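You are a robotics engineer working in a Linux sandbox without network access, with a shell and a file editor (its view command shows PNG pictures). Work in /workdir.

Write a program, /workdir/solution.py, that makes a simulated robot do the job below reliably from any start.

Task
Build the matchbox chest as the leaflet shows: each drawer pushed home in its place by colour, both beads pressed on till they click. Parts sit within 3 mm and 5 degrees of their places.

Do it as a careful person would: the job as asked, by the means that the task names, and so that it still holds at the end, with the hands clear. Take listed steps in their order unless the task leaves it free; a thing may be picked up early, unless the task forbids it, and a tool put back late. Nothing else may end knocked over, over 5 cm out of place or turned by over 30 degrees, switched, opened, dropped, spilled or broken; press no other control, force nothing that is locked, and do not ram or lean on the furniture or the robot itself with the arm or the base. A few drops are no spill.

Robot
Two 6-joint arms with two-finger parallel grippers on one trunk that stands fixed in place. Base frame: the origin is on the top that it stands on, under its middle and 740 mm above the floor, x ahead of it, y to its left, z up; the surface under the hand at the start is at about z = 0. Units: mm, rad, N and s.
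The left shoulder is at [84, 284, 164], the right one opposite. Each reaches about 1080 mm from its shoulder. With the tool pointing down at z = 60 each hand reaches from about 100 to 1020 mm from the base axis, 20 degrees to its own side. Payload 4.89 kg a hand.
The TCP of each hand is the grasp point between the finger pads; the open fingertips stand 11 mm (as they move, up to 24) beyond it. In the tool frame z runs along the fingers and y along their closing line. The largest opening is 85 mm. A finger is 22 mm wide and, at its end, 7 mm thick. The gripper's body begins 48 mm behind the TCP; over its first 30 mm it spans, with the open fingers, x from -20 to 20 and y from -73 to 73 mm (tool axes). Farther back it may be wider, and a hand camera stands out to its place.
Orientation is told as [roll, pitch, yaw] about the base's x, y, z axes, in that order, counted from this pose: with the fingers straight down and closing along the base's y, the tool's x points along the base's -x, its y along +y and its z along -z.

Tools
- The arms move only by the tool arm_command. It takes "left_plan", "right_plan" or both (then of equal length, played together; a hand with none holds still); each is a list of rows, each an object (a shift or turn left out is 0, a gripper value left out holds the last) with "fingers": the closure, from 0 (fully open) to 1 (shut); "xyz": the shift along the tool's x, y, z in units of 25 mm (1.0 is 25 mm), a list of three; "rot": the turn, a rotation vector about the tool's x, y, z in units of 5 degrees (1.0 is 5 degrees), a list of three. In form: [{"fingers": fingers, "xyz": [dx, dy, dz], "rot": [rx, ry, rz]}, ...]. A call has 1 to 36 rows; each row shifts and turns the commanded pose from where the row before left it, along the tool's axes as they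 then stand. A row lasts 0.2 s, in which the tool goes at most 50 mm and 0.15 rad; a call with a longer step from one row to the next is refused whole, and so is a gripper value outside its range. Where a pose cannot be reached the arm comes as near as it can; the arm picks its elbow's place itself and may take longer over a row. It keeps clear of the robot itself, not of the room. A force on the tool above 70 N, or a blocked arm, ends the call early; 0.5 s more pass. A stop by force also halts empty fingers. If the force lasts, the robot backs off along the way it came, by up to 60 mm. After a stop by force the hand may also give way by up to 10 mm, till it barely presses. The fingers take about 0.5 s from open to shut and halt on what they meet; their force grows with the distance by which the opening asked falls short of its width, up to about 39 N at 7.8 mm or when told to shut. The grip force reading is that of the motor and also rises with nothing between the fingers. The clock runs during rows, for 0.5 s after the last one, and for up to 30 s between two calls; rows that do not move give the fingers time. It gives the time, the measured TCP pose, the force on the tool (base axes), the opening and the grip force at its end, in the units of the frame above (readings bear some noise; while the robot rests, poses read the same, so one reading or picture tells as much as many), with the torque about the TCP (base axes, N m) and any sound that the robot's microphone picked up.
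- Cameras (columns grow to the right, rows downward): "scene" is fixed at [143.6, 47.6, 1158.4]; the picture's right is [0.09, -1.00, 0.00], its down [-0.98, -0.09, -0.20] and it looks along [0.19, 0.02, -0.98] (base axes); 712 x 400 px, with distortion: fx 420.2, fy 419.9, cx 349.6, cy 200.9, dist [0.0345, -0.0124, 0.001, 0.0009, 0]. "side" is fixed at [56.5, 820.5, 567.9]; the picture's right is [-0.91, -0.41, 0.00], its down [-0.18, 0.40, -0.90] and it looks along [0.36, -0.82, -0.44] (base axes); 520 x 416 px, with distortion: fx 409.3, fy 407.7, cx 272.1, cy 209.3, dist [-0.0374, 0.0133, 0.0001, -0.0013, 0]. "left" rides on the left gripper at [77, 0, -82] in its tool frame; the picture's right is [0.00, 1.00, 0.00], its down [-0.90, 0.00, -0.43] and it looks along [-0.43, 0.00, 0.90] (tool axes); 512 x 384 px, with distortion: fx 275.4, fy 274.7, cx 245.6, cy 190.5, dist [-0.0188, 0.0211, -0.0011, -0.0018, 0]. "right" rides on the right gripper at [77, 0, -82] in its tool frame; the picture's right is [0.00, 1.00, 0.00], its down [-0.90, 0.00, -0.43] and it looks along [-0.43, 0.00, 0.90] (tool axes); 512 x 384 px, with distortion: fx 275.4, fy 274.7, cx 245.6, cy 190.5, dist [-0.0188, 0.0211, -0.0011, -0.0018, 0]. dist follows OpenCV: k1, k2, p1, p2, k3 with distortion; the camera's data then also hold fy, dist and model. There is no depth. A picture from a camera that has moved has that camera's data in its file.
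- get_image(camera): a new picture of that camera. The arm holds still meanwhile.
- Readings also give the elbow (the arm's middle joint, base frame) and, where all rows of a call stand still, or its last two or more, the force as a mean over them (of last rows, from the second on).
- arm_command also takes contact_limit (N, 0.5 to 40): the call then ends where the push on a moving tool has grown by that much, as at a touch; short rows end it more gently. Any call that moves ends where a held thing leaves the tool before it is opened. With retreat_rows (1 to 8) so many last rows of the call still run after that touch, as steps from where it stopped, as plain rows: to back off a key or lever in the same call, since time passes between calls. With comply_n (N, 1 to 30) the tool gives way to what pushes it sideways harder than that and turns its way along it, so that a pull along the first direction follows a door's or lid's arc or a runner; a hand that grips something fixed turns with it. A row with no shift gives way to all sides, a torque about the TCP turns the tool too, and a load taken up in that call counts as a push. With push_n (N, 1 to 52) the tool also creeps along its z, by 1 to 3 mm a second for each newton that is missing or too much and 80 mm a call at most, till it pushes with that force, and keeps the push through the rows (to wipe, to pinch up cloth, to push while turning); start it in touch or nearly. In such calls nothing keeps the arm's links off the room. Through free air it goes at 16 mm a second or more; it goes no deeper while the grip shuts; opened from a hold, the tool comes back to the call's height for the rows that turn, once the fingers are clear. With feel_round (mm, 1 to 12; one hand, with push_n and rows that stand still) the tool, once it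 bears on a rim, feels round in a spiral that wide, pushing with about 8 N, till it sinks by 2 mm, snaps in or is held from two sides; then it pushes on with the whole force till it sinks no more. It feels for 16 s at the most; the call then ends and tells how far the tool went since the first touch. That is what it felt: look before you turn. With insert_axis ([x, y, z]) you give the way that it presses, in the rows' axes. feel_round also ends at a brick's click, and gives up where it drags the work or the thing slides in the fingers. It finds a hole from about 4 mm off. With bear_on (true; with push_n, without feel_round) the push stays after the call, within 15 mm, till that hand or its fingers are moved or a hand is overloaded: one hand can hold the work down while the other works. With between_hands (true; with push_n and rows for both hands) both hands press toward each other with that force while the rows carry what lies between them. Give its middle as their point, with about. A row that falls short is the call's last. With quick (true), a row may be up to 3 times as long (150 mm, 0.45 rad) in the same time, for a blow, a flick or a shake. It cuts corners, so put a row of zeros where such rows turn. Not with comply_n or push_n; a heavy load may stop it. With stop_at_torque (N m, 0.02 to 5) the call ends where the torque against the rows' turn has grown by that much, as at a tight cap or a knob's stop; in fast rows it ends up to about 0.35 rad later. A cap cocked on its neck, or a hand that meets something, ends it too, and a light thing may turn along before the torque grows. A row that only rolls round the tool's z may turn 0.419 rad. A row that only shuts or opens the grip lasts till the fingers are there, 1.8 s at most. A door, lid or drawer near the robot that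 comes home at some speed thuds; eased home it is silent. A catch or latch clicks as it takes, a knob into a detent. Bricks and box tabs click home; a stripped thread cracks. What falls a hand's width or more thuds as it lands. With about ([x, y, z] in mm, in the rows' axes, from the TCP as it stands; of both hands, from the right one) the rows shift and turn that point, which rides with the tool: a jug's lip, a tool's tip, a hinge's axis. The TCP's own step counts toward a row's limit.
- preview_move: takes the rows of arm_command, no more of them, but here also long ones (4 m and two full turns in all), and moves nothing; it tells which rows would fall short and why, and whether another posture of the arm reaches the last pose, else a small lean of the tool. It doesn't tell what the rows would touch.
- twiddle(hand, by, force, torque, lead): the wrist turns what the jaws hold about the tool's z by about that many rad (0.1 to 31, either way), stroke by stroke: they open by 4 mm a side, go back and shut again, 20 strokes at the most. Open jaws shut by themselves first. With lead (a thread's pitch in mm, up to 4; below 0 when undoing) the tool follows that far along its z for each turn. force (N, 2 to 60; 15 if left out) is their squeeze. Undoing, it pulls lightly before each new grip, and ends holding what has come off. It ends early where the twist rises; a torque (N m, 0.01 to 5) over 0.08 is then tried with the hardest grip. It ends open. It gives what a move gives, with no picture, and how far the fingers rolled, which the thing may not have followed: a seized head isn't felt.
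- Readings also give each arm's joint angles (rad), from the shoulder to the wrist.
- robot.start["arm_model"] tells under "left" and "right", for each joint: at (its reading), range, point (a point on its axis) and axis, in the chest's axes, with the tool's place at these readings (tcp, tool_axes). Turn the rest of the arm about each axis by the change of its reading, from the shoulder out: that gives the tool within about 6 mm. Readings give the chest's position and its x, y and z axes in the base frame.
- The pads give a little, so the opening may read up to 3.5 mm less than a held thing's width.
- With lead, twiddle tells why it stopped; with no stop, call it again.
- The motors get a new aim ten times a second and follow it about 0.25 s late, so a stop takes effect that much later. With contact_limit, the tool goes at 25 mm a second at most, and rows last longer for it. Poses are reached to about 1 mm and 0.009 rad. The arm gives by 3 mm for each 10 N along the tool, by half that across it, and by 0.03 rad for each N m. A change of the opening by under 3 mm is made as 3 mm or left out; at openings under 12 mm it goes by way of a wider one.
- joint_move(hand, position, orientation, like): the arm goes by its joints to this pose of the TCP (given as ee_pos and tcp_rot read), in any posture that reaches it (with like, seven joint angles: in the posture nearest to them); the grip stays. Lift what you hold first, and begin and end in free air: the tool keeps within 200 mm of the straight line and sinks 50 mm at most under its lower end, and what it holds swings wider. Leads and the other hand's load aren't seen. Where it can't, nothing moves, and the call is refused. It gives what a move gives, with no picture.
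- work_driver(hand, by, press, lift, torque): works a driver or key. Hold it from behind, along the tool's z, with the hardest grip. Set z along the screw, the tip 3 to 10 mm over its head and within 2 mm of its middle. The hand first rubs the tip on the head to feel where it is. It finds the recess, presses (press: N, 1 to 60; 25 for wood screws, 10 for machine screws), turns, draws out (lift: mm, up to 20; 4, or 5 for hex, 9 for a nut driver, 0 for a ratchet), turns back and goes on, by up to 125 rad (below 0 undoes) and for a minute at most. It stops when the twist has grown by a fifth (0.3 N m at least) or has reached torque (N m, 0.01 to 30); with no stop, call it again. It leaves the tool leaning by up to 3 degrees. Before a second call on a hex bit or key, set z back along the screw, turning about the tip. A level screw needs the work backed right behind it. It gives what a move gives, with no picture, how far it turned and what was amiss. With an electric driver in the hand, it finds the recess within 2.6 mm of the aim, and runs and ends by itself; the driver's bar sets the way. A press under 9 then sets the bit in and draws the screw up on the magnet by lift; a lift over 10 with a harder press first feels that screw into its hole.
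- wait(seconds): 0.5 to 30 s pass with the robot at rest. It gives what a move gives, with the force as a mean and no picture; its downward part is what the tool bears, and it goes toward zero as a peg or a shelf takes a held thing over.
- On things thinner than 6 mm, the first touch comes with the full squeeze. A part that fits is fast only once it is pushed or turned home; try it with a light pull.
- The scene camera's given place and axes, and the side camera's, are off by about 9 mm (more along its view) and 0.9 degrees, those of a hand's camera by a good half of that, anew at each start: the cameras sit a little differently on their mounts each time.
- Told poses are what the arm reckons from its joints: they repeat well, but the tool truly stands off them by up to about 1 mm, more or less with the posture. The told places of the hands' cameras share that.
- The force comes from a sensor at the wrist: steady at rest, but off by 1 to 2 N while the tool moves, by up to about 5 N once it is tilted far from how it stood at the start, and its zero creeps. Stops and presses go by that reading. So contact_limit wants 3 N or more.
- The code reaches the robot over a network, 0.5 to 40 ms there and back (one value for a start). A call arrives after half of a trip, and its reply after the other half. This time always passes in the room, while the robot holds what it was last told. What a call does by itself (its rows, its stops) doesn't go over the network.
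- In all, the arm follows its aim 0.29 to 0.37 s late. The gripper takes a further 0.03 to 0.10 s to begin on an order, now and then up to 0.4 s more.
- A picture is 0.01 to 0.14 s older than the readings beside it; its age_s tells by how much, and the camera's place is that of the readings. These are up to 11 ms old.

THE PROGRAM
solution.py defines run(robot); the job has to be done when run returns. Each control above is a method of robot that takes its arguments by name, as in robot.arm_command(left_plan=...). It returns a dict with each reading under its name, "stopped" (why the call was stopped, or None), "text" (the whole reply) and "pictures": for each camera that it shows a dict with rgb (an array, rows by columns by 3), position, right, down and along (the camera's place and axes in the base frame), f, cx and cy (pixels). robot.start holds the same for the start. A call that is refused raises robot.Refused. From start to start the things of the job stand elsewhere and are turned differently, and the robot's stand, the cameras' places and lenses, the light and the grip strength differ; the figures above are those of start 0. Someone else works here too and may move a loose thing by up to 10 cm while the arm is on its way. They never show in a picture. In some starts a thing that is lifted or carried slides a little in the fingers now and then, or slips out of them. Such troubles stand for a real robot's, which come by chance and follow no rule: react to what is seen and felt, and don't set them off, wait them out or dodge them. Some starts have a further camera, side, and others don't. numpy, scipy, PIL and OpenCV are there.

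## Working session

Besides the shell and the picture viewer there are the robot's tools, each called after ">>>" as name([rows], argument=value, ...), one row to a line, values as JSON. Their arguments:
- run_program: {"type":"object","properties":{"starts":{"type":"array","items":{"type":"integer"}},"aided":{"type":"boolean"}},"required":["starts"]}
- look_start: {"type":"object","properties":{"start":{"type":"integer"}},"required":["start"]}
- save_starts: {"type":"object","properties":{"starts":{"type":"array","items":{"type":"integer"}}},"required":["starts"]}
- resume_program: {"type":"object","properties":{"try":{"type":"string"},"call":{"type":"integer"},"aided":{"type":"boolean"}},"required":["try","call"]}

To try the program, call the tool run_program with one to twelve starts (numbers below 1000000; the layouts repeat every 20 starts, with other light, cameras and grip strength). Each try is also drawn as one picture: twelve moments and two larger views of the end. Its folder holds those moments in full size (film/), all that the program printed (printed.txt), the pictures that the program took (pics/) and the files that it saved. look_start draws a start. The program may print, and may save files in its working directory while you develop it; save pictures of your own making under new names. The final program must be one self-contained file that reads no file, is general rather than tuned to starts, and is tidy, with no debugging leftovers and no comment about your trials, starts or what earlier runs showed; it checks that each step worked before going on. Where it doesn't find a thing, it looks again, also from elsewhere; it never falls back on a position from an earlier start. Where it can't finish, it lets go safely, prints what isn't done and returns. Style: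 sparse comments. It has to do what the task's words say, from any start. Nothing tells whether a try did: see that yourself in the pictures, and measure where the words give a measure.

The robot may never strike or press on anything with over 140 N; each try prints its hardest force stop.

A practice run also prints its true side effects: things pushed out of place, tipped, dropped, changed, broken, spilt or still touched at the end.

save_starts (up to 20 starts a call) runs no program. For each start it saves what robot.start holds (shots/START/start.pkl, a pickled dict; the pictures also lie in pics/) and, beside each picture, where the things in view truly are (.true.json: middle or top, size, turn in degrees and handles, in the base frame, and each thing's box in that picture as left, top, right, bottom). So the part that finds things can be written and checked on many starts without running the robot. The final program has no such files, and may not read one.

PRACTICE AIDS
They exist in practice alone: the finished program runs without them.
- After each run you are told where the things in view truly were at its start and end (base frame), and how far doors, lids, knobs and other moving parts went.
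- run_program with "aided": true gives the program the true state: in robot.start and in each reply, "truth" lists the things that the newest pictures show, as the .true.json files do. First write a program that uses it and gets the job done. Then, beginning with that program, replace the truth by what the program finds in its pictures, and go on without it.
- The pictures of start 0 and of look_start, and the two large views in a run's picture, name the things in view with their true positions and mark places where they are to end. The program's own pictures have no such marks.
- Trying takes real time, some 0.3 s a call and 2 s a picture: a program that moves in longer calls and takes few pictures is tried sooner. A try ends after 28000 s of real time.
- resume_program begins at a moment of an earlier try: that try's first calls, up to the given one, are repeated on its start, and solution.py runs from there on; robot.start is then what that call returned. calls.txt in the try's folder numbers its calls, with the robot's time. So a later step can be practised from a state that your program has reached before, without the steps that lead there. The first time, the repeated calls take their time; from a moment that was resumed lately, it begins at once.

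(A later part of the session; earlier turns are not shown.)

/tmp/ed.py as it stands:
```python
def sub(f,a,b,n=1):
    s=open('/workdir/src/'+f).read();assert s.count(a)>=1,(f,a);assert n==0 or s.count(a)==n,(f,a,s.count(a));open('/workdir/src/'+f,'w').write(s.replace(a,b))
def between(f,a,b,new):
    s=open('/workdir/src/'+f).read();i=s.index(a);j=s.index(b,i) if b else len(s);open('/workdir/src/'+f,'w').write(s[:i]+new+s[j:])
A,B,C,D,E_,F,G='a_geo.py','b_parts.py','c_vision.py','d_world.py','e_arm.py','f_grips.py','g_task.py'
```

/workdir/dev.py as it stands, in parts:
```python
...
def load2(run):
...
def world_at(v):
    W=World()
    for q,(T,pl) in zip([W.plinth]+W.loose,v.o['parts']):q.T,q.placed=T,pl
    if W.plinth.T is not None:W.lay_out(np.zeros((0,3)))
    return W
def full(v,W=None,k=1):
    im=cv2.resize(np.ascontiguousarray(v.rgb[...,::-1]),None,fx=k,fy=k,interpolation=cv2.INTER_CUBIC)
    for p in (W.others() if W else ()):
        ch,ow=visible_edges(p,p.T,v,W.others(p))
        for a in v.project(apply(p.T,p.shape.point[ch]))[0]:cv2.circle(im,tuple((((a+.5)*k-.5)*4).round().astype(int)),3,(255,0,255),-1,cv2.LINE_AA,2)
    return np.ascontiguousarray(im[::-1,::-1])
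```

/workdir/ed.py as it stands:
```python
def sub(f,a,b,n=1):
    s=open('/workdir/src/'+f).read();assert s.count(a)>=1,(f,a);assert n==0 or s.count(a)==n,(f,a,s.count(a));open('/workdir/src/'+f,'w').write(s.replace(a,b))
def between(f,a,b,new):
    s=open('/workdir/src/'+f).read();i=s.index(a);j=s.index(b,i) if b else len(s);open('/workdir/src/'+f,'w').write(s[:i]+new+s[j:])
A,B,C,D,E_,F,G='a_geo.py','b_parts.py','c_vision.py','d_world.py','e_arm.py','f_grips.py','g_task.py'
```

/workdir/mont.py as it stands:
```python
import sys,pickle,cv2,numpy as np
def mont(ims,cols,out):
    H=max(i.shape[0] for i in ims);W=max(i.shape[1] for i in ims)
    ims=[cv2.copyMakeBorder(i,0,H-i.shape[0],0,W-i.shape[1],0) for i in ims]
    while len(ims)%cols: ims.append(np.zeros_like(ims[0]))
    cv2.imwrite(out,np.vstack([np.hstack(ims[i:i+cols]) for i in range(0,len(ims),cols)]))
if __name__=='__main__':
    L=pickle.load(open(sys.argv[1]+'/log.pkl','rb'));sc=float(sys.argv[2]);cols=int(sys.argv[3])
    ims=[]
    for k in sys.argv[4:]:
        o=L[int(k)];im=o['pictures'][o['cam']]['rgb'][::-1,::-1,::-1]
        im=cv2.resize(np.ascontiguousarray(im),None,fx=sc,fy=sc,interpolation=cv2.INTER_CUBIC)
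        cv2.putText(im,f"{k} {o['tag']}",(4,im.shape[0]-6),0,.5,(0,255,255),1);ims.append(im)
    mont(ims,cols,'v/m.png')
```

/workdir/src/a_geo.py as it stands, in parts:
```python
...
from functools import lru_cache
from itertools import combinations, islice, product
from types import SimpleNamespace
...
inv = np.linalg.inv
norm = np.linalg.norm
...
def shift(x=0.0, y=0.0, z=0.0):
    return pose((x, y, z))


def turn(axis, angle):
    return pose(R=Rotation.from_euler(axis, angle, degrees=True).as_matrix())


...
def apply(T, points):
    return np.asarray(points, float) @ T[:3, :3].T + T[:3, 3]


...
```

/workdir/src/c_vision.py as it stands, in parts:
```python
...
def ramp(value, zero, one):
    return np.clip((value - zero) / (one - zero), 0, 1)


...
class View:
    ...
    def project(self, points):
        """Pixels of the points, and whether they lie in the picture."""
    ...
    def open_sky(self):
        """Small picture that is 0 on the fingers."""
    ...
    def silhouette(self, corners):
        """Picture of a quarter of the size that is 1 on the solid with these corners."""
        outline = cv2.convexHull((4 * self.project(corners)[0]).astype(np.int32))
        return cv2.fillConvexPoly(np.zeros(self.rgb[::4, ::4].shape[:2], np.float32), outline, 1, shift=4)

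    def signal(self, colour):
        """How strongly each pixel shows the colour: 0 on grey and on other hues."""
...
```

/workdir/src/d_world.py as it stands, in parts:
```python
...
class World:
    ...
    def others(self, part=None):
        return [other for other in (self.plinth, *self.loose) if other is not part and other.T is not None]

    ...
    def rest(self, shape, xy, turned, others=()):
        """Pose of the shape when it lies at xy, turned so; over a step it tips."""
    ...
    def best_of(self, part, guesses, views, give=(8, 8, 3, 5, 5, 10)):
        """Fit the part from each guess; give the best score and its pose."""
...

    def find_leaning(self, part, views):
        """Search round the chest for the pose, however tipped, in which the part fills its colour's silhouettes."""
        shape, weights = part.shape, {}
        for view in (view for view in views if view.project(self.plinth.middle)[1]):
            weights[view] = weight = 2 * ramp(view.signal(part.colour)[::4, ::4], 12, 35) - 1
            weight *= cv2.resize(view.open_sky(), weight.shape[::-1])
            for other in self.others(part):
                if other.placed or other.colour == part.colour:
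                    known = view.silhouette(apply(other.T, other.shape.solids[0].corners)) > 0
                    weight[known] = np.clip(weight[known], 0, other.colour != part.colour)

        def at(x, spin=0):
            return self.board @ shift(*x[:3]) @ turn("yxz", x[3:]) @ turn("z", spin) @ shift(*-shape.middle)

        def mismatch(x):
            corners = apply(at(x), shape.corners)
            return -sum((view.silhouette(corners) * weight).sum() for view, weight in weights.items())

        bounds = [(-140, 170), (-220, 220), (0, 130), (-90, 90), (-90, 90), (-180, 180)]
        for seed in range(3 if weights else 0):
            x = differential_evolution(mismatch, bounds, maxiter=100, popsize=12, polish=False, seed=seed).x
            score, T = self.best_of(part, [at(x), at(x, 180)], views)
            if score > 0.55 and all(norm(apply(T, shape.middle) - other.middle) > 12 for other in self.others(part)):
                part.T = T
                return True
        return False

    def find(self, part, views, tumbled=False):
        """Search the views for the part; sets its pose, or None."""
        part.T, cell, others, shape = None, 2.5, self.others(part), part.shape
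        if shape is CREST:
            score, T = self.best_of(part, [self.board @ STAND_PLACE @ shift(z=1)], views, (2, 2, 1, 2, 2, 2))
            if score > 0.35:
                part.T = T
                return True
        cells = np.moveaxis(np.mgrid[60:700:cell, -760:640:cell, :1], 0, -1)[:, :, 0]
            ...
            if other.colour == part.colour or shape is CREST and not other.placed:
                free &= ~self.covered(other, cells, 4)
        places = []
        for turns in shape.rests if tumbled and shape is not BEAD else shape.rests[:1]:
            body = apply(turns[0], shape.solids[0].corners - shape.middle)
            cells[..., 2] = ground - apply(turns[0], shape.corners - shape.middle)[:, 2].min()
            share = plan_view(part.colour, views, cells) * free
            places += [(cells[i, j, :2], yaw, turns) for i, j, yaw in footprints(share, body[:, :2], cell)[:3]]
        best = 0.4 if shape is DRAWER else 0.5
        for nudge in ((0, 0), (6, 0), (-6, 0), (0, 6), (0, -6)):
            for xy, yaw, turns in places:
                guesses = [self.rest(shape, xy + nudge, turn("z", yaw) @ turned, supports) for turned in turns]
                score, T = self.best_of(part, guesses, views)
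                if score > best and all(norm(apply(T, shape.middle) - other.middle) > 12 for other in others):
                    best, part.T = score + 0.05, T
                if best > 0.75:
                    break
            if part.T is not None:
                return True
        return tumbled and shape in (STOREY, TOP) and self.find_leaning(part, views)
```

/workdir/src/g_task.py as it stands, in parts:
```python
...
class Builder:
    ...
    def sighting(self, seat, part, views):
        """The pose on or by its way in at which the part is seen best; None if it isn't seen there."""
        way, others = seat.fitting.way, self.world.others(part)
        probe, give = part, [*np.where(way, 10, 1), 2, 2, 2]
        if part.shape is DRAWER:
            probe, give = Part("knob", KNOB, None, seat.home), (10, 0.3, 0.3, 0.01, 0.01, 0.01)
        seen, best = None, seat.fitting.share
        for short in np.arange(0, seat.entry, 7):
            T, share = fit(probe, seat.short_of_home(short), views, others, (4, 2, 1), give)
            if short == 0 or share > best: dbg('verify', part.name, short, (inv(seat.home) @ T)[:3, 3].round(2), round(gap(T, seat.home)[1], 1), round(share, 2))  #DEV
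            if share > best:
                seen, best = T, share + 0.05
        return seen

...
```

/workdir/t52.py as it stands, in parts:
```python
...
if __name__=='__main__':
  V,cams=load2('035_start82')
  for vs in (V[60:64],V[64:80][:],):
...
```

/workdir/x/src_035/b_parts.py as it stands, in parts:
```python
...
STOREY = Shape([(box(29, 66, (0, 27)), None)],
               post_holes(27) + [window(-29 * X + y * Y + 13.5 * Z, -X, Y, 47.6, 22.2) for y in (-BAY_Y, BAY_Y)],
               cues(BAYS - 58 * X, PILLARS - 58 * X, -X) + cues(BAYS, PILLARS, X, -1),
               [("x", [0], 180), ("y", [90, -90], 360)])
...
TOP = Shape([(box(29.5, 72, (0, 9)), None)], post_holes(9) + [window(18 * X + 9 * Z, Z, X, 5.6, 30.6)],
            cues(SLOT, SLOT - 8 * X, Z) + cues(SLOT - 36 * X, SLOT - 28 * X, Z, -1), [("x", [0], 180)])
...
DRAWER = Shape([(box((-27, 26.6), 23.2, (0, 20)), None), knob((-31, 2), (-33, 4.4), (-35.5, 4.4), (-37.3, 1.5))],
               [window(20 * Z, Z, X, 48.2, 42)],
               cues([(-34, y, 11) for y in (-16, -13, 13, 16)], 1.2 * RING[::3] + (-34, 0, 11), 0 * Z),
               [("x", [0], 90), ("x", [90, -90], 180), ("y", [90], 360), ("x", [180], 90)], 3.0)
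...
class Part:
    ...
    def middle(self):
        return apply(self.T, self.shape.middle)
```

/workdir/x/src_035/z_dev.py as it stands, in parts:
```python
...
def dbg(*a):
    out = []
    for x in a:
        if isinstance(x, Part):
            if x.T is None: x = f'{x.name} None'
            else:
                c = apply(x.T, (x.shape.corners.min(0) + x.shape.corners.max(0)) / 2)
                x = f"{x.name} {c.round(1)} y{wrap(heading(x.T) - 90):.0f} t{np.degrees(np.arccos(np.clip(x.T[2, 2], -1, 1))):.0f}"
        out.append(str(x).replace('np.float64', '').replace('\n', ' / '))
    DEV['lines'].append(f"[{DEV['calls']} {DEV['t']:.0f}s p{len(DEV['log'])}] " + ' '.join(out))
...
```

```bash
cd /workdir && echo == 0; sed -n '/===== 3/,$p' runs/037_start0/dbg.txt | grep -v "reach " | cut -c1-170 | head -60; echo == 11; sed -n '/===== 1/,/===== 3/p' runs/037_start11/dbg.txt | grep -v "reach " | cut -c1-170 | head -70; echo == 8; sed -n '/===== 1/,$p' runs/037_start8/dbg.txt | grep -v "reach \|settle" | cut -c1-170 | head -90
```

```text
== 0
[457 687s p125] ===== 3 top
[463 699s p127] best top [(1.02), (0.6)]
[463 699s p127] examined top [462.4 227.9  16.5] y-23 t0 1.02 2
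[465 699s p127] plan left cost 0.0 73 [-23.   0.  -0.] [-90.  -0.   0.]
[465 699s p127] chest [ 390.32 -121.06   12.41] -0.04 0.58
[465 699s p127] support [-0.03  0.02  0.  ] -0.03 0.34
[468 703s p128] hover top [-0.03  0.19  0.2 ] [0.28 0.09] 0.95
[471 708s p128] down [ 0.57 -0.61 -0.03] [-0.3 -0.7  0.3]
[473 711s p128] grab top 59 58.8
[474 712s p128] lift [ 1.  0. 35.]
[476 717s p128] FORCED DROP top [ 391.  -121.4  146.9] y-90 t0 19 21
[476 717s p128] TROUBLE the top was dropped
[487 726s p131] chest [ 390.19 -122.64   12.12] -0.13 0.13
[487 726s p131] verify top 0.0 [ 0.03  0.03 -8.19] 0.5 0.01
[501 748s p135] best top [(1.08), (0.6)]
[501 748s p135] found again top [275.6 -60.8  16.1] y87 t0
[508 764s p137] best top [(1.01), (0.61)]
[508 764s p137] examined top [275.8 -60.8  16.6] y87 t0 1.01 2
[508 764s p137] lost bead [254.  -15.3  20.9] y-90 t0
[523 791s p141] bore 0.04
[523 791s p141] best bead [(0.82)]
[523 791s p141] found again bead [169.   37.9   8.5] y-90 t0
[531 807s p143] best top [(1.02), (0.61)]
[531 807s p143] examined top [275.9 -60.8  16.3] y87 t0 1.02 2
[533 807s p143] plan right cost 0.0 73 [87. -0.  0.] [-90.  -0.   0.]
[542 816s p146] chest [ 389.69 -121.01   12.31] 0.0 0.61
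[542 816s p146] support [-0.07 -0.    0.  ] -0.0 0.33
[545 822s p147] hover top [-0.14 -0.   -0.01] [0.14 0.23] 0.92
[548 827s p147] down [-0.12 -0.11  0.16] [-0.3  0.  -0.1]
[550 830s p147] grab top 59 59.2
[551 832s p147] lift [-0. -0. 35.]
[554 838s p148] in hand nominal top 0.81
[556 841s p148] settle 0 [-0.   0.3 -0.5] 0.44
[557 844s p148] insert top (0, 0) left -0.1 short 0 [ 0.03  0.39 -0.1 ] [-1.   0.2  3. ]
[569 853s p151] chest [ 389.61 -120.98   12.1 ] 0.17 0.73
[569 853s p151] support [-0.03  0.01  0.  ] 0.16 0.47
[569 853s p151] verify top 0.0 [ 0.01  0.05 -0.02] 0.2 0.83
[571 857s p151] cpu 63
== 11
[144 183s p40] ===== 1 storey 2
[152 202s p42] best storey [(0.93), (0.57)]
[152 202s p42] examined storey [182.5 -66.8  21.2] y145 t6 0.93 2
[154 202s p42] plan right cost 0.0 72 [145.  -5.  -4.] [-90.  -0.   0.]
[163 212s p45] chest [ 390.   -119.91   12.5 ] -0.06 0.62
[163 212s p45] support [-0.05  0.03  0.  ] -0.07 0.51
[166 220s p46] hover storey [-0.36 -0.7   0.08] [0.79 0.07] 0.9
[169 225s p46] down [ 0.04  0.61 -0.89] [-0.3  0.2  0.5]
[171 227s p46] grab storey 58 58.0
[172 228s p46] lift [ 0.  1. 35.]
[175 237s p46] HEARD heard: thud
[175 237s p46] FORCED DROP storey [ 389.8 -120.1  156.5] y-90 t0 17 19
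[175 237s p46] TROUBLE the storey was dropped
[186 246s p49] chest [ 390.24 -119.58   13.86] -0.12 0.24
[186 246s p49] verify storey 0.0 [ 3.2   1.29 -4.57] 1.2 0.32
[198 265s p53] best storey [(0.94), (0.77)]
[198 265s p53] found again storey [262.5 -94.8  25.4] y95 t0
[206 279s p55] best storey [(0.96), (0.58)]
[206 279s p55] examined storey [474.2  74.5  25.6] y-90 t0 0.96 2
[208 279s p55] plan left cost 0.0 72 [-90.  -0.  -0.] [-90.   0.   0.]
[217 287s p58] chest [ 389.75 -120.37   12.28] -0.2 0.62
[217 287s p58] support [-0.02 -0.03  0.  ] -0.2 0.49
[220 290s p59] hover storey [ 0.04 -0.07  0.24] [0.25 0.12] 0.95
[223 295s p59] down [-0.42  0.47 -0.96] [-0.8  0.3  1. ]
[225 297s p59] grab storey 58 58.0
[226 298s p59] lift [-1.  0. 34.]
[229 302s p60] in hand nominal storey 0.78
[231 305s p60] settle 0 [ 0.6 -0.  -0.2] 0.12
[232 310s p60] insert storey (0, 0) left 0.1 short 0 [0.01 0.37 0.1 ] [-0.4 -0.6  1.1]
[244 319s p63] chest [ 390.08 -119.67   12.44] -0.3 0.47
[244 319s p63] support [-0.04 -0.02  0.  ] -0.3 0.26
[244 319s p63] verify storey 0.0 [0.07 0.04 0.01] 0.2 0.64
[244 319s p63] ===== 2 storey 3
[252 337s p65] best storey [(0.9), (0.54)]
[252 337s p65] examined storey [262.7 -94.5  25.9] y95 t0 0.9 2
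[254 337s p65] plan right cost 0.0 72 [95.  0. -0.] [-90.  -0.   0.]
[263 346s p68] chest [ 390.52 -119.6    12.51] -0.11 0.57
[263 346s p68] support [-0.08 -0.12 -0.  ] -0.1 0.43
[266 352s p69] hover storey [-0.61  0.02 -0.06] [0.62 0.05] 0.87
[269 357s p69] down [-0.08 -0.13 -0.56] [ 0.1 -0.1  1.1]
[271 359s p69] grab storey 58 58.0
[272 361s p69] lift [-0. -0. 34.]
[275 368s p70] in hand nominal storey 0.81
[277 371s p70] settle 0 [-0.2 -0.2  0. ] 0.29
[278 374s p70] insert storey (0, 0) left -0.2 short 0 [-0.28 -0.11 -0.2 ] [-0.2  0.4  1.2]
[290 384s p73] chest [ 390.57 -119.8    12.23] 0.05 0.58
[290 384s p73] support [-0.03 -0.04  0.  ] 0.04 0.34
[290 384s p73] verify storey 0.0 [0.1  0.04 0.01] 0.3 0.74
[290 384s p73] ===== 3 top
== 8
[145 195s p40] ===== 1 storey 2
[151 204s p42] best storey [(0.79), (0.57)]
[151 204s p42] examined storey [359.8 126.9  25.7] y-171 t0 0.79 2
[153 204s p42] plan left cost 0.0 72 [-171.   -0.   -0.] [-90.  -0.   0.]
[153 204s p42] chest [388.24 -71.26  12.51] -0.18 0.65
[153 204s p42] support [-0.   0.1 -0. ] -0.18 0.45
[157 214s p43] hover storey [ 0.03 -0.38  0.37] [0.53 0.01] 0.98
[160 219s p43] down [-0.54 -0.36  0.04] [1.  0.3 0.6]
[162 221s p43] grab storey 58 58.1
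[163 222s p43] lift [ 1. -0. 35.]
[165 228s p43] FORCED DROP storey [388.1 -71.  156.3] y-91 t0 22 24
[165 228s p43] TROUBLE the storey was dropped
[176 237s p46] chest [388.25 -70.09  12.27] -0.14 0.14
[176 237s p46] verify storey 0.0 [-0.02  1.24 -0.42] 1.3 0.07
[190 260s p50] best storey [(0.55), (0.21)]
[190 260s p50] best storey [(0.55), (0.2)]
[190 260s p50] best storey [(0.55), (0.2)]
[190 260s p50] best storey [(0.26), (-0.08)]
[190 260s p50] best storey [(0.27), (-0.04)]
[190 260s p50] best storey [(0.28), (-0.07)]
[190 260s p50] found again storey [ 281.8 -530.4    9.2] y2 t2
[198 276s p52] best storey [(0.89), (0.53)]
[198 276s p52] examined storey [473.8 124.6  26.1] y-90 t0 0.89 2
[200 276s p52] plan left cost 0.0 72 [-90.  -0.  -0.] [-90.  -0.   0.]
[200 276s p52] chest [388.21 -71.01  13.49] -0.04 0.21
[203 281s p53] hover storey [-0.1   0.28 -0.01] [0.3  0.12] 0.93
[206 286s p53] down [-0.03  0.63 -0.26] [ 1.  -0.3  0.9]
[208 288s p53] grab storey 58 58.1
[209 289s p53] lift [-1.  0. 35.]
[212 293s p54] in hand nominal storey 0.11
[212 293s p54] in hand SLID storey -24 10 [-0.11 -1.21 -0.59] [-32.68   0.     0.09] 0.45
[213 294s p54] TROUBLE the left arm was stopped in row 3 (left hand): the force on the tool changed by as much as was asked; the commanded pose now lies on the row's line
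[219 299s p55] in hand nominal storey 0.21
[219 299s p55] in hand SLID storey 0 2 [0.04 0.04 1.48] [-6.93  0.   -0.01] 0.58
[230 318s p57] best storey [(0.91), (0.57)]
[230 318s p57] examined storey [453.7 119.2  26.1] y-90 t1 0.91 2
[232 318s p57] plan left cost 0.0 72 [-90.  -0.  -0.] [-90.  -0.   0.]
[241 326s p60] chest [387.71 -69.94  14.21] -0.51 0.28
[241 326s p60] support [-0.05 -0.02 -0.  ] -0.49 0.15
[244 329s p61] hover storey [0.36 0.14 0.08] [0.39 0.14] 0.96
[247 334s p61] down [0.03 0.54 0.14] [0.9 0.4 0.4]
[249 337s p61] grab storey 58 58.1
[250 338s p61] lift [-1. -0. 35.]
[253 342s p62] in hand nominal storey 0.79
[256 346s p62] insert storey (0, 0) left 76.9 short 0 [ 1.80e-01 -2.00e-02  7.69e+01] [ 0.9 -0.3  1.5]
[260 351s p62] insert storey (1, 0) left 76.9 short 0 [ 1.58 -0.25 76.9 ] [ 0.9 -0.6  1.2]
[266 358s p62] insert storey (-1, 0) left 76.9 short 0 [-0.76 -0.17 76.9 ] [ 0.8 -0.7  1.4]
[270 363s p62] insert storey (0, 1) left 76.7 short 0 [-5.00e-02  8.90e-01  7.67e+01] [ 1.1 -0.1  1.2]
[274 368s p62] insert storey (0, -1) left 76.6 short 0 [-5.00e-02 -1.01e+00  7.66e+01] [ 1.1 -0.3  1.5]
[276 369s p63] in hand nominal storey 0.79
[279 373s p63] insert storey (0, 0) left 76.7 short 0 [ 2.00e-02 -4.10e-01  7.67e+01] [1.2 0.  1.2]
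[283 378s p63] insert storey (1, 1) left 76.8 short 0 [ 1.32  1.69 76.8 ] [ 0.8 -0.4  1. ]
[289 385s p63] insert storey (-1, -1) left 76.9 short 0 [-1.11 -1.31 76.9 ] [ 0.7 -0.3  1.4]
[293 390s p63] insert storey (1, -1) left 76.8 short 0 [ 1.02 -1.51 76.8 ] [ 1.  -0.5  1.2]
[297 395s p63] insert storey (-1, 1) left 76.7 short 0 [-1.88  1.14 76.7 ] [ 1.1 -0.3  0.7]
[299 396s p64] in hand nominal storey 0.79
[302 400s p64] insert storey (0, 0) left 76.7 short 0 [2.50e-01 3.00e-02 7.67e+01] [ 1.2 -0.5  0.8]
[308 408s p64] insert storey (2, 0) left 76.7 short 0 [ 3.05 -0.27 76.7 ] [ 1.1 -0.3  1.1]
[312 413s p64] insert storey (-2, 0) left 76.7 short 0 [-1.91 -0.41 76.7 ] [ 1.1 -0.6  1.2]
[318 420s p64] insert storey (0, 2) left 76.5 short 0 [5.00e-02 3.09e+00 7.65e+01] [ 0.8 -0.5  1.3]
[328 432s p64] insert storey (0, -2) left 76.9 short 0 [ 0.88 -2.91 76.9 ] [ 1.4 -0.6  1.5]
[329 434s p64] TROUBLE the storey doesn't go in
[335 439s p65] in hand nominal storey 0.83
[346 456s p67] best storey [(0.94), (0.58)]
[346 456s p67] examined storey [452.8 120.   26.1] y-90 t0 0.94 2
[348 456s p67] plan left cost 0.0 72 [-90.  -0.  -0.] [-90.  -0.   0.]
[357 465s p70] chest [387.64 -70.35  14.04] -0.34 0.31
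[357 465s p70] support [ 0.01 -0.01 -0.  ] -0.3 0.18
[360 468s p71] hover storey [0.27 0.02 0.15] [0.31 0.13] 0.96
[363 473s p71] down [-0.4  -0.13 -0.46] [ 1.4 -0.4  0.2]
[365 475s p71] grab storey 58 58.1
[366 476s p71] lift [ 0.  0. 35.]
[369 480s p72] in hand nominal storey 0.77
[376 489s p72] insert storey (0, 0) left 77.3 short 0 [-0.36  0.34 77.3 ] [ 1.3 -0.5  1.5]
[380 494s p72] insert storey (1, 0) left 77.3 short 0 [ 1.84  0.34 77.3 ] [ 1.5 -0.6  0.9]
[386 501s p72] insert storey (-1, 0) left 77.4 short 0 [-1.16 -0.35 77.4 ] [ 1.1 -0.7  1.4]
[390 506s p72] insert storey (0, 1) left 77.3 short 0 [ 0.24  0.85 77.3 ] [ 1.2 -0.4  1. ]
[394 511s p72] insert storey (0, -1) left 77.2 short 0 [-0.26 -1.25 77.2 ] [ 0.9 -0.1  1.2]
[396 512s p73] in hand nominal storey 0.79
[399 516s p73] insert storey (0, 0) left 77.3 short 0 [ 4.00e-02 -3.50e-01  7.73e+01] [ 1.2 -0.3  1.3]
[403 521s p73] insert storey (1, 1) left 77.4 short 0 [ 1.64  1.55 77.4 ] [ 1.1 -0.3  1.5]
[407 526s p73] insert storey (-1, -1) left 77.3 short 0 [-1.46 -1.45 77.3 ] [ 1.3 -0.6  1.4]
[411 531s p73] insert storey (1, -1) left 77.2 short 0 [ 1.74 -1.45 77.2 ] [1.2 0.  0.9]
[415 536s p73] insert storey (-1, 1) left 77.3 short 0 [-1.36  1.65 77.3 ] [ 1.1 -0.2  1.4]
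[417 537s p74] in hand nominal storey 0.82
[420 541s p74] insert storey (0, 0) left 77.4 short 0 [-0.26 -0.15 77.4 ] [ 1.1 -0.1  1.1]
[424 546s p74] insert storey (2, 0) left 77.4 short 0 [2.84e+00 5.00e-02 7.74e+01] [ 1.  -0.5  1. ]
[428 550s p74] insert storey (-2, 0) left 77.3 short 0 [-2.46e+00 -5.00e-02  7.73e+01] [ 0.7 -0.2  0.9]
[432 555s p74] insert storey (0, 2) left 77.3 short 0 [4.00e-02 2.75e+00 7.73e+01] [ 0.9 -0.3  1. ]
[436 560s p74] insert storey (0, -2) left 77.5 short 0 [-6.00e-02 -2.75e+00  7.75e+01] [1.1 0.2 1.3]
```

```bash
cd /workdir && sed -n '/===== 0/,/===== 2/p' runs/037_start0/dbg.txt | grep -v "reach \|settle" | cut -c1-150 | head -90; cat > t51.py <<'E'
from dev import *
ims=[]
for run,ks in (('037_start8',(44,46,47,48)),('037_start0',(34,36,37,38)),('037_start4',(61,62,63,64))):
  V,cams=load2(run)
  for k in ks:
    v=V[k]
    im=full(v);cv2.putText(im,run+' '+str(k),(4,20),0,.6,(0,255,255),1);ims.append(im)
mont(ims,4,'v/m.png')
E
OMP_NUM_THREADS=1 python3 t51.py
```

```text
[98 118s p30] ===== 0 storey 1
[106 142s p32] best storey [(0.96), (0.54)]
[106 142s p32] examined storey [240.5 101.6  25.4] y-75 t0 0.96 2
[108 142s p32] plan left cost 0.0 72 [-75.   0.   0.] [-90.  -0.  -0.]
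[117 151s p35] chest [ 389.77 -120.07   12.26] -0.11 0.63
[117 151s p35] support [ 0.02 -0.   -0.  ] -0.09 0.64
[120 155s p36] hover storey [0.06 0.17 0.36] [0.4  0.03] 0.94
[123 160s p36] down [-0.4  -0.13  0.04] [ 0.1 -0.4  0.8]
[125 162s p36] grab storey 58 58.0
[126 163s p36] lift [-0.  1. 35.]
[128 167s p36] FORCED DROP storey [381.1 -28.8 154.4] y-90 t0 12 14
[128 167s p36] TROUBLE the storey was dropped
[139 176s p39] chest [ 389.67 -120.87   11.54] -0.12 0.28
[139 176s p39] support [ 0. -0.  0.] -0.12 0.57
[139 176s p39] verify storey 0.0 [-0.29 -0.23 -4.5 ] 1.2 0.16
[152 197s p43] best storey [(0.23), (-0.03)]
[152 197s p43] best storey [(0.07), (0.07)]
[152 197s p43] best storey [(0.14), (0.14)]
[152 197s p43] best storey [(0.2), (0.02)]
[152 197s p43] best storey [(0.23), (-0.14)]
[152 197s p43] best storey [(0.23), (-0.1)]
[152 197s p43] best storey [(0.24), (-0.02)]
[152 197s p43] best storey [(0.06), (0.06)]
[152 197s p43] best storey [(0.21), (0.19)]
[152 197s p43] best storey [(0.19), (0.03)]
[152 197s p43] best storey [(0.21), (-0.1)]
[152 197s p43] best storey [(0.23), (-0.07)]
[152 197s p43] best storey [(0.13), (0.07)]
[152 197s p43] best storey [(0.09), (0.08)]
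[152 197s p43] best storey [(0.09), (0.09)]
[152 197s p43] best storey [(0.17), (-0.04)]
[152 197s p43] best storey [(0.23), (-0.13)]
[152 197s p43] best storey [(0.23), (-0.11)]
[152 197s p43] best storey [(0.21), (-0.02)]
[152 197s p43] best storey [(0.08), (0.07)]
[152 197s p43] best storey [(0.15), (0.14)]
[152 197s p43] best storey [(0.13), (0.01)]
[152 197s p43] best storey [(0.24), (-0.14)]
[152 197s p43] best storey [(0.26), (-0.03)]
[152 197s p43] best storey [(0.22), (-0.06)]
[152 197s p43] best storey [(0.07), (0.02)]
[152 197s p43] best storey [(0.15), (0.13)]
[152 197s p43] best storey [(0.16), (-0.03)]
[152 197s p43] best storey [(0.23), (-0.13)]
[152 197s p43] best storey [(0.17), (-0.1)]
[152 197s p43] best storey [(0.28), (0.27)]
[152 197s p43] best storey [(0.28), (0.27)]
[152 197s p43] best storey [(0.31), (0.05)]
[203 284s p59] best storey [(0.22), (-0.05)]
[203 284s p59] best storey [(0.21), (-0.02)]
[203 284s p59] best storey [(0.28), (-0.03)]
[203 284s p59] best storey [(0.31), (-0.02)]
[203 284s p59] best storey [(0.17), (-0.03)]
[203 284s p59] best storey [(0.16), (0.01)]
[203 284s p59] best storey [(0.17), (0.01)]
[203 284s p59] best storey [(0.1), (0.09)]
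[203 284s p59] best storey [(0.28), (-0.03)]
[203 284s p59] best storey [(0.32), (-0.11)]
[203 284s p59] best storey [(0.18), (-0.07)]
[203 284s p59] best storey [(0.19), (-0.02)]
[203 284s p59] best storey [(0.19), (0.03)]
[203 284s p59] best storey [(0.14), (-0.05)]
[203 284s p59] best storey [(0.28), (-0.04)]
[203 284s p59] best storey [(0.37), (-0.03)]
[203 284s p59] best storey [(0.17), (-0.06)]
[203 284s p59] best storey [(0.16), (-0.03)]
[203 284s p59] best storey [(0.2), (-0.03)]
[203 284s p59] best storey [(0.14), (-0.03)]
[203 284s p59] best storey [(0.23), (-0.08)]
[203 284s p59] best storey [(0.33), (-0.07)]
[203 284s p59] best storey [(0.19), (-0.05)]
[203 284s p59] best storey [(0.14), (-0.03)]
[203 284s p59] best storey [(0.11), (0.06)]
[203 284s p59] best storey [(0.17), (0.07)]
[203 284s p59] best storey [(0.28), (-0.04)]
[203 284s p59] best storey [(0.42), (-0.03)]
[203 284s p59] best storey [(0.23), (-0.05)]
[203 284s p59] best storey [(0.11), (0.01)]
[203 284s p59] best storey [(0.18), (0.11)]
[203 284s p59] best storey [(0.22), (0.04)]
[203 284s p59] best storey [(0.23), (0.07)]
[203 284s p59] found again storey None
[211 308s p61] best storey [(0.67), (0.29)]
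[211 308s p61] examined storey [376.7  74.1  25.6] y-91 t1 0.67 2
[213 308s p61] plan left cost 0.0 72 [-91.   0.   0.] [-90.  -0.   0.]
[213 308s p61] chest [ 389.74 -120.87   12.05] -0.08 0.63
[213 308s p61] support [-0.  0.  0.] -0.08 0.63
[216 312s p62] hover storey [0.26 0.05 0.36] [0.44 0.22] 0.38
[216 312s p62] lost storey [376.7  74.1  25.6] y-91 t1
[228 332s p66] best storey [(0.51), (0.48)]
```

View /workdir/v/m.png

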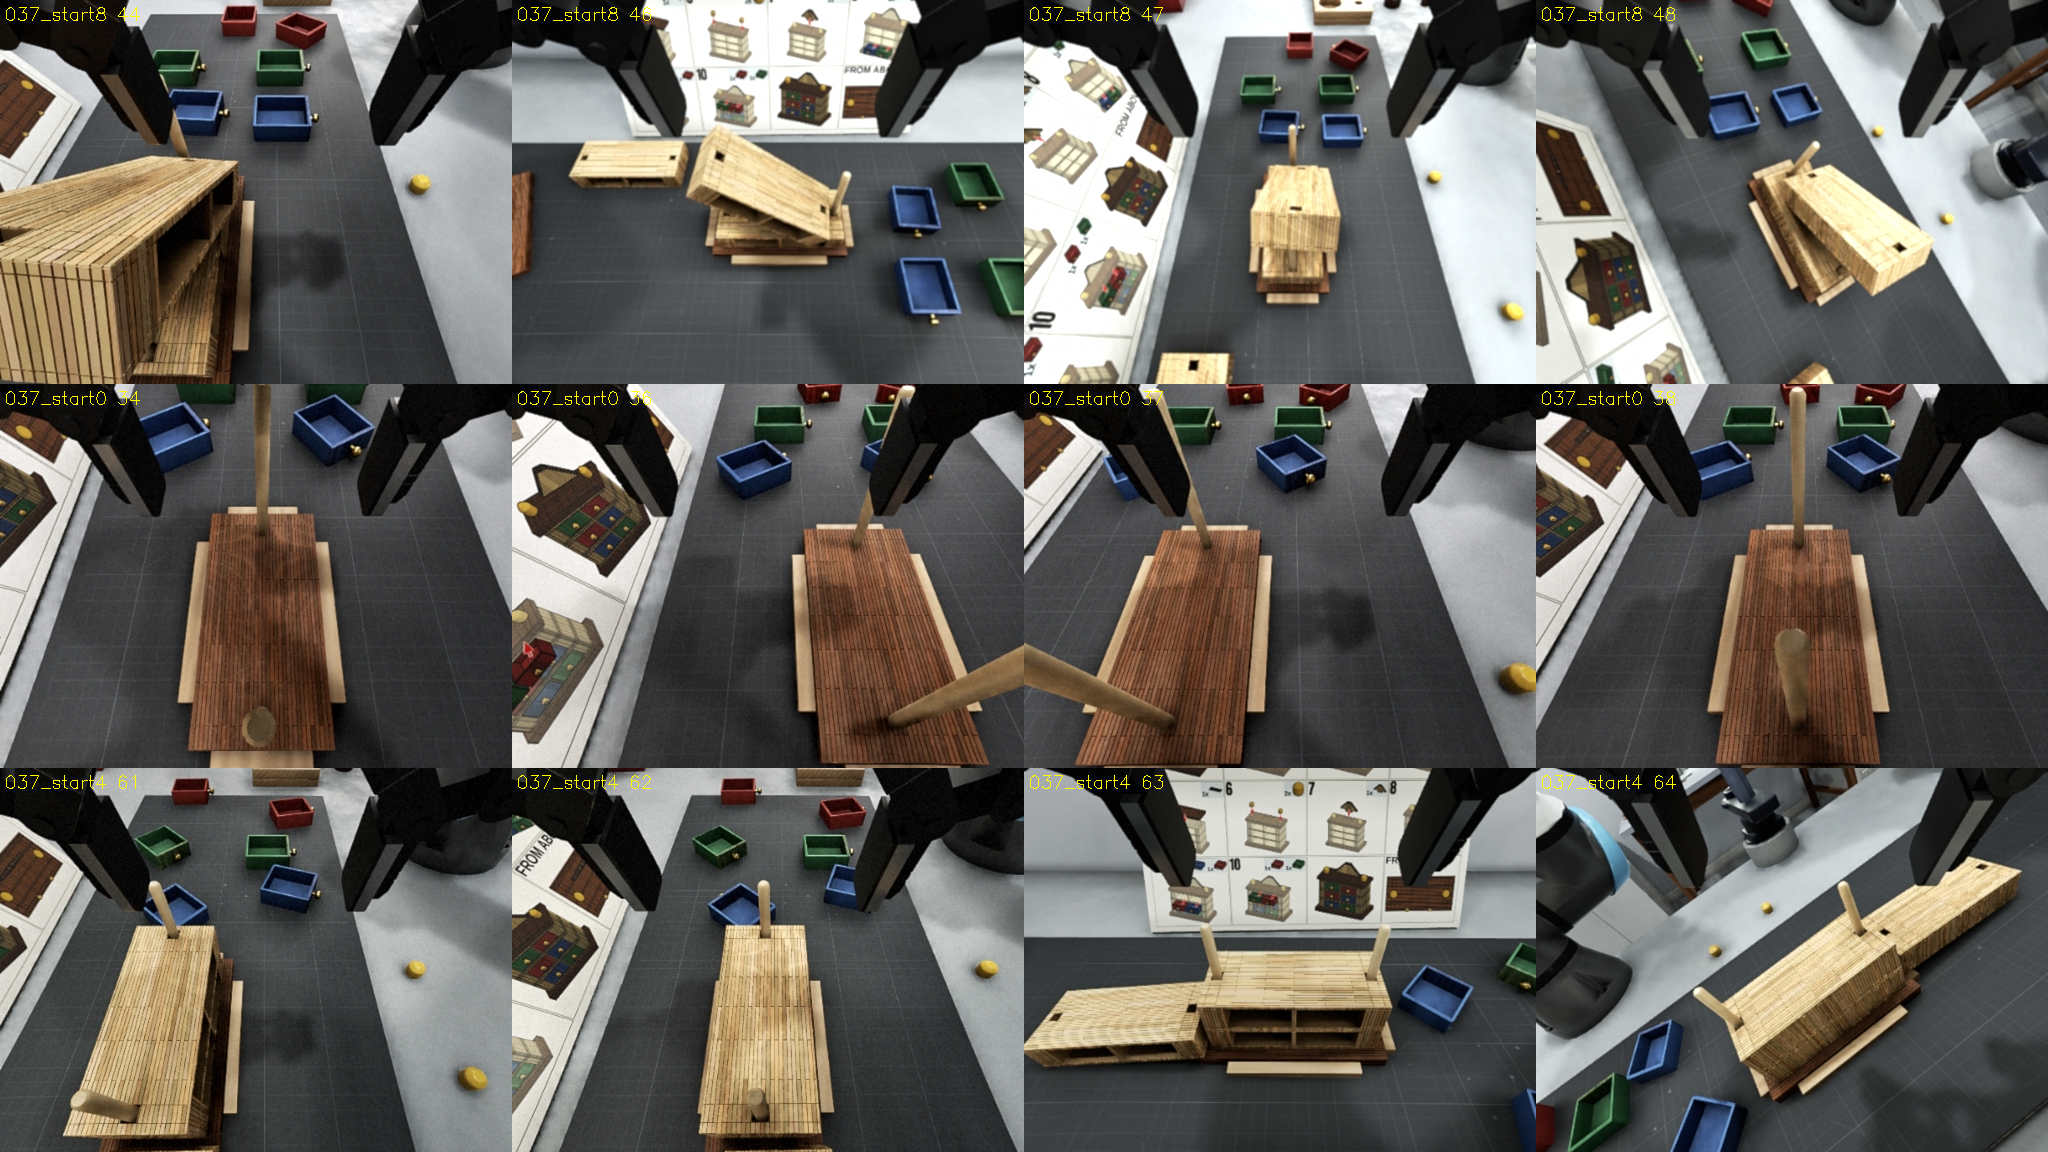

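```bash
cd /workdir && cat > /tmp/e.py <<'E'
from ed import *
sub(A,"from itertools import combinations, islice, product","from itertools import chain, combinations, islice, product")
between(D,"    def find_leaning(","    def find(self",'''    def leaning(self, part, views):
        """Guesses at how the part leans on or by the chest: the poses in which it fills its colour's silhouettes."""
        shape, weights = part.shape, {}
        for view in (view for view in views if view.project(self.plinth.middle)[1]):
            weights[view] = weight = 2 * ramp(view.signal(part.colour)[::4, ::4], 12, 35) - 1
            weight *= cv2.resize(view.open_sky(), weight.shape[::-1])
            for other in self.others(part):
                if other.placed or other.colour == part.colour:
                    known = view.silhouette(apply(other.T, other.shape.solids[0].corners)) > 0
                    weight[known] = np.clip(weight[known], 0, other.colour != part.colour)

        def at(x, spin=0):
            return self.board @ shift(*x[:3]) @ turn("yxz", x[3:]) @ turn("z", spin) @ shift(*-shape.middle)

        def mismatch(x):
            corners = apply(at(x), shape.corners)
            return -sum((view.silhouette(corners) * weight).sum() for view, weight in weights.items())

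        bounds = [(-140, 170), (-240, 240), (0, 130), (-90, 90), (-90, 90), (-180, 180)]
        for seed in range(4 if weights else 0):
            x = differential_evolution(mismatch, bounds, maxiter=100, popsize=12, polish=False, seed=seed).x
            yield [at(x), at(x, 180)]

''')
between(D,"        best = 0.4 if shape is DRAWER else 0.5",None,'''        best = 0.4 if shape is DRAWER else 0.5
        leaning = self.leaning(part, views) if tumbled and shape in (STOREY, TOP) else ()
        for nudge in ((0, 0), (6, 0), (-6, 0), (0, 6), (0, -6)):
            lying = ([self.rest(shape, xy + nudge, turn("z", yaw) @ turned, supports) for turned in turns]
                     for xy, yaw, turns in places)
            for guesses in chain(lying, leaning):
                score, T = self.best_of(part, guesses, views)
                if score > best and all(norm(apply(T, shape.middle) - other.middle) > 12 for other in others):
                    best, part.T = score + 0.05, T
                if best > 0.75:
                    break
            if part.T is not None:
                return True
        return False
''')
sub(G,'''            if share > best:
                seen, best = T, share + 0.05''','''            if share > best and apply(inv(seat.home), T[:3, 3]) @ way < 4:
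                seen, best = T, share + 0.05''')
E
PYTHONPATH=. python3 /tmp/e.py && cat > t53.py <<'E'
from dev import *
import dev
def dbg(*a):
    if a[0]=='best':print('   ',a)
dev.dbg=dbg
ims=[]
for run,a,b,idx in (('037_start8',46,50,None),('037_start0',39,43,None),('037_start0',43,59,None),('035_start82',60,64,None)):
    V,cams=load2(run);vs=V[a:b];W=world_at(vs[0]);p=[q for q in W.loose if q.T is None][0]
    t=time.time();ok=W.find(p,vs,True);print(run,p.name,ok,p.middle.round() if ok else '',p.T[2,:3].round(2) if ok else '',round(time.time()-t))
    ims+=[full(v,W) for v in vs[:4]]
mont(ims[:12],4,'v/m.png')
E
OMP_NUM_THREADS=1 python3 t53.py | cut -c1-120 | sed 's/np.float64//g'
```

```text
    ('best', 'storey', [(0.55), (0.21)])
    ('best', 'storey', [(0.55), (0.2)])
    ('best', 'storey', [(0.55), (0.2)])
    ('best', 'storey', [(0.26), (-0.08)])
    ('best', 'storey', [(0.27), (-0.04)])
    ('best', 'storey', [(0.28), (-0.07)])
    ('best', 'storey', [(0.71), (0.42)])
037_start8 storey True [384. -60. 104.] [-0.    0.64  0.77] 2
    ('best', 'storey', [(0.23), (-0.03)])
    ('best', 'storey', [(0.07), (0.07)])
    ('best', 'storey', [(0.14), (0.14)])
    ('best', 'storey', [(0.2), (0.02)])
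    ('best', 'storey', [(0.23), (-0.14)])
    ('best', 'storey', [(0.23), (-0.1)])
    ('best', 'storey', [(0.27), (0.26)])
    ('best', 'storey', [(0.27), (0.26)])
    ('best', 'storey', [(0.29), (0.07)])
    ('best', 'storey', [(0.27), (0.27)])
    ('best', 'storey', [(0.24), (-0.02)])
    ('best', 'storey', [(0.06), (0.06)])
    ('best', 'storey', [(0.21), (0.19)])
    ('best', 'storey', [(0.19), (0.03)])
    ('best', 'storey', [(0.21), (-0.1)])
    ('best', 'storey', [(0.23), (-0.07)])
    ('best', 'storey', [(0.13), (0.07)])
    ('best', 'storey', [(0.09), (0.08)])
    ('best', 'storey', [(0.09), (0.09)])
    ('best', 'storey', [(0.17), (-0.04)])
    ('best', 'storey', [(0.23), (-0.13)])
    ('best', 'storey', [(0.23), (-0.11)])
    ('best', 'storey', [(0.21), (-0.02)])
    ('best', 'storey', [(0.08), (0.07)])
    ('best', 'storey', [(0.15), (0.14)])
    ('best', 'storey', [(0.13), (0.01)])
    ('best', 'storey', [(0.24), (-0.14)])
    ('best', 'storey', [(0.26), (-0.03)])
    ('best', 'storey', [(0.22), (-0.06)])
    ('best', 'storey', [(0.07), (0.02)])
    ('best', 'storey', [(0.15), (0.13)])
    ('best', 'storey', [(0.16), (-0.03)])
    ('best', 'storey', [(0.23), (-0.13)])
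    ('best', 'storey', [(0.17), (-0.1)])
037_start0 storey False   7
    ('best', 'storey', [(0.22), (-0.05)])
    ('best', 'storey', [(0.21), (-0.02)])
    ('best', 'storey', [(0.28), (-0.03)])
    ('best', 'storey', [(0.31), (-0.02)])
    ('best', 'storey', [(0.17), (-0.03)])
    ('best', 'storey', [(0.16), (0.01)])
    ('best', 'storey', [(0.17), (0.06)])
    ('best', 'storey', [(0.1), (0.1)])
    ('best', 'storey', [(0.14), (0.13)])
    ('best', 'storey', [(0.17), (0.13)])
    ('best', 'storey', [(0.17), (0.01)])
    ('best', 'storey', [(0.1), (0.09)])
    ('best', 'storey', [(0.28), (-0.03)])
    ('best', 'storey', [(0.32), (-0.11)])
    ('best', 'storey', [(0.18), (-0.07)])
    ('best', 'storey', [(0.19), (-0.02)])
    ('best', 'storey', [(0.19), (0.03)])
    ('best', 'storey', [(0.14), (-0.05)])
    ('best', 'storey', [(0.28), (-0.04)])
    ('best', 'storey', [(0.37), (-0.03)])
    ('best', 'storey', [(0.17), (-0.06)])
    ('best', 'storey', [(0.16), (-0.03)])
    ('best', 'storey', [(0.2), (-0.03)])
    ('best', 'storey', [(0.14), (-0.03)])
    ('best', 'storey', [(0.23), (-0.08)])
    ('best', 'storey', [(0.33), (-0.07)])
    ('best', 'storey', [(0.19), (-0.05)])
    ('best', 'storey', [(0.14), (-0.03)])
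    ('best', 'storey', [(0.11), (0.06)])
    ('best', 'storey', [(0.17), (0.07)])
    ('best', 'storey', [(0.28), (-0.04)])
    ('best', 'storey', [(0.42), (-0.03)])
    ('best', 'storey', [(0.23), (-0.05)])
    ('best', 'storey', [(0.11), (0.01)])
037_start0 storey False   11
    ('best', 'top', [(0.08), (0.04)])
    ('best', 'top', [(0.09), (0.01)])
    ('best', 'top', [(0.9), (0.56)])
035_start82 top True [408. -21.  73.] [ 0.   -0.81  0.58] 2
```

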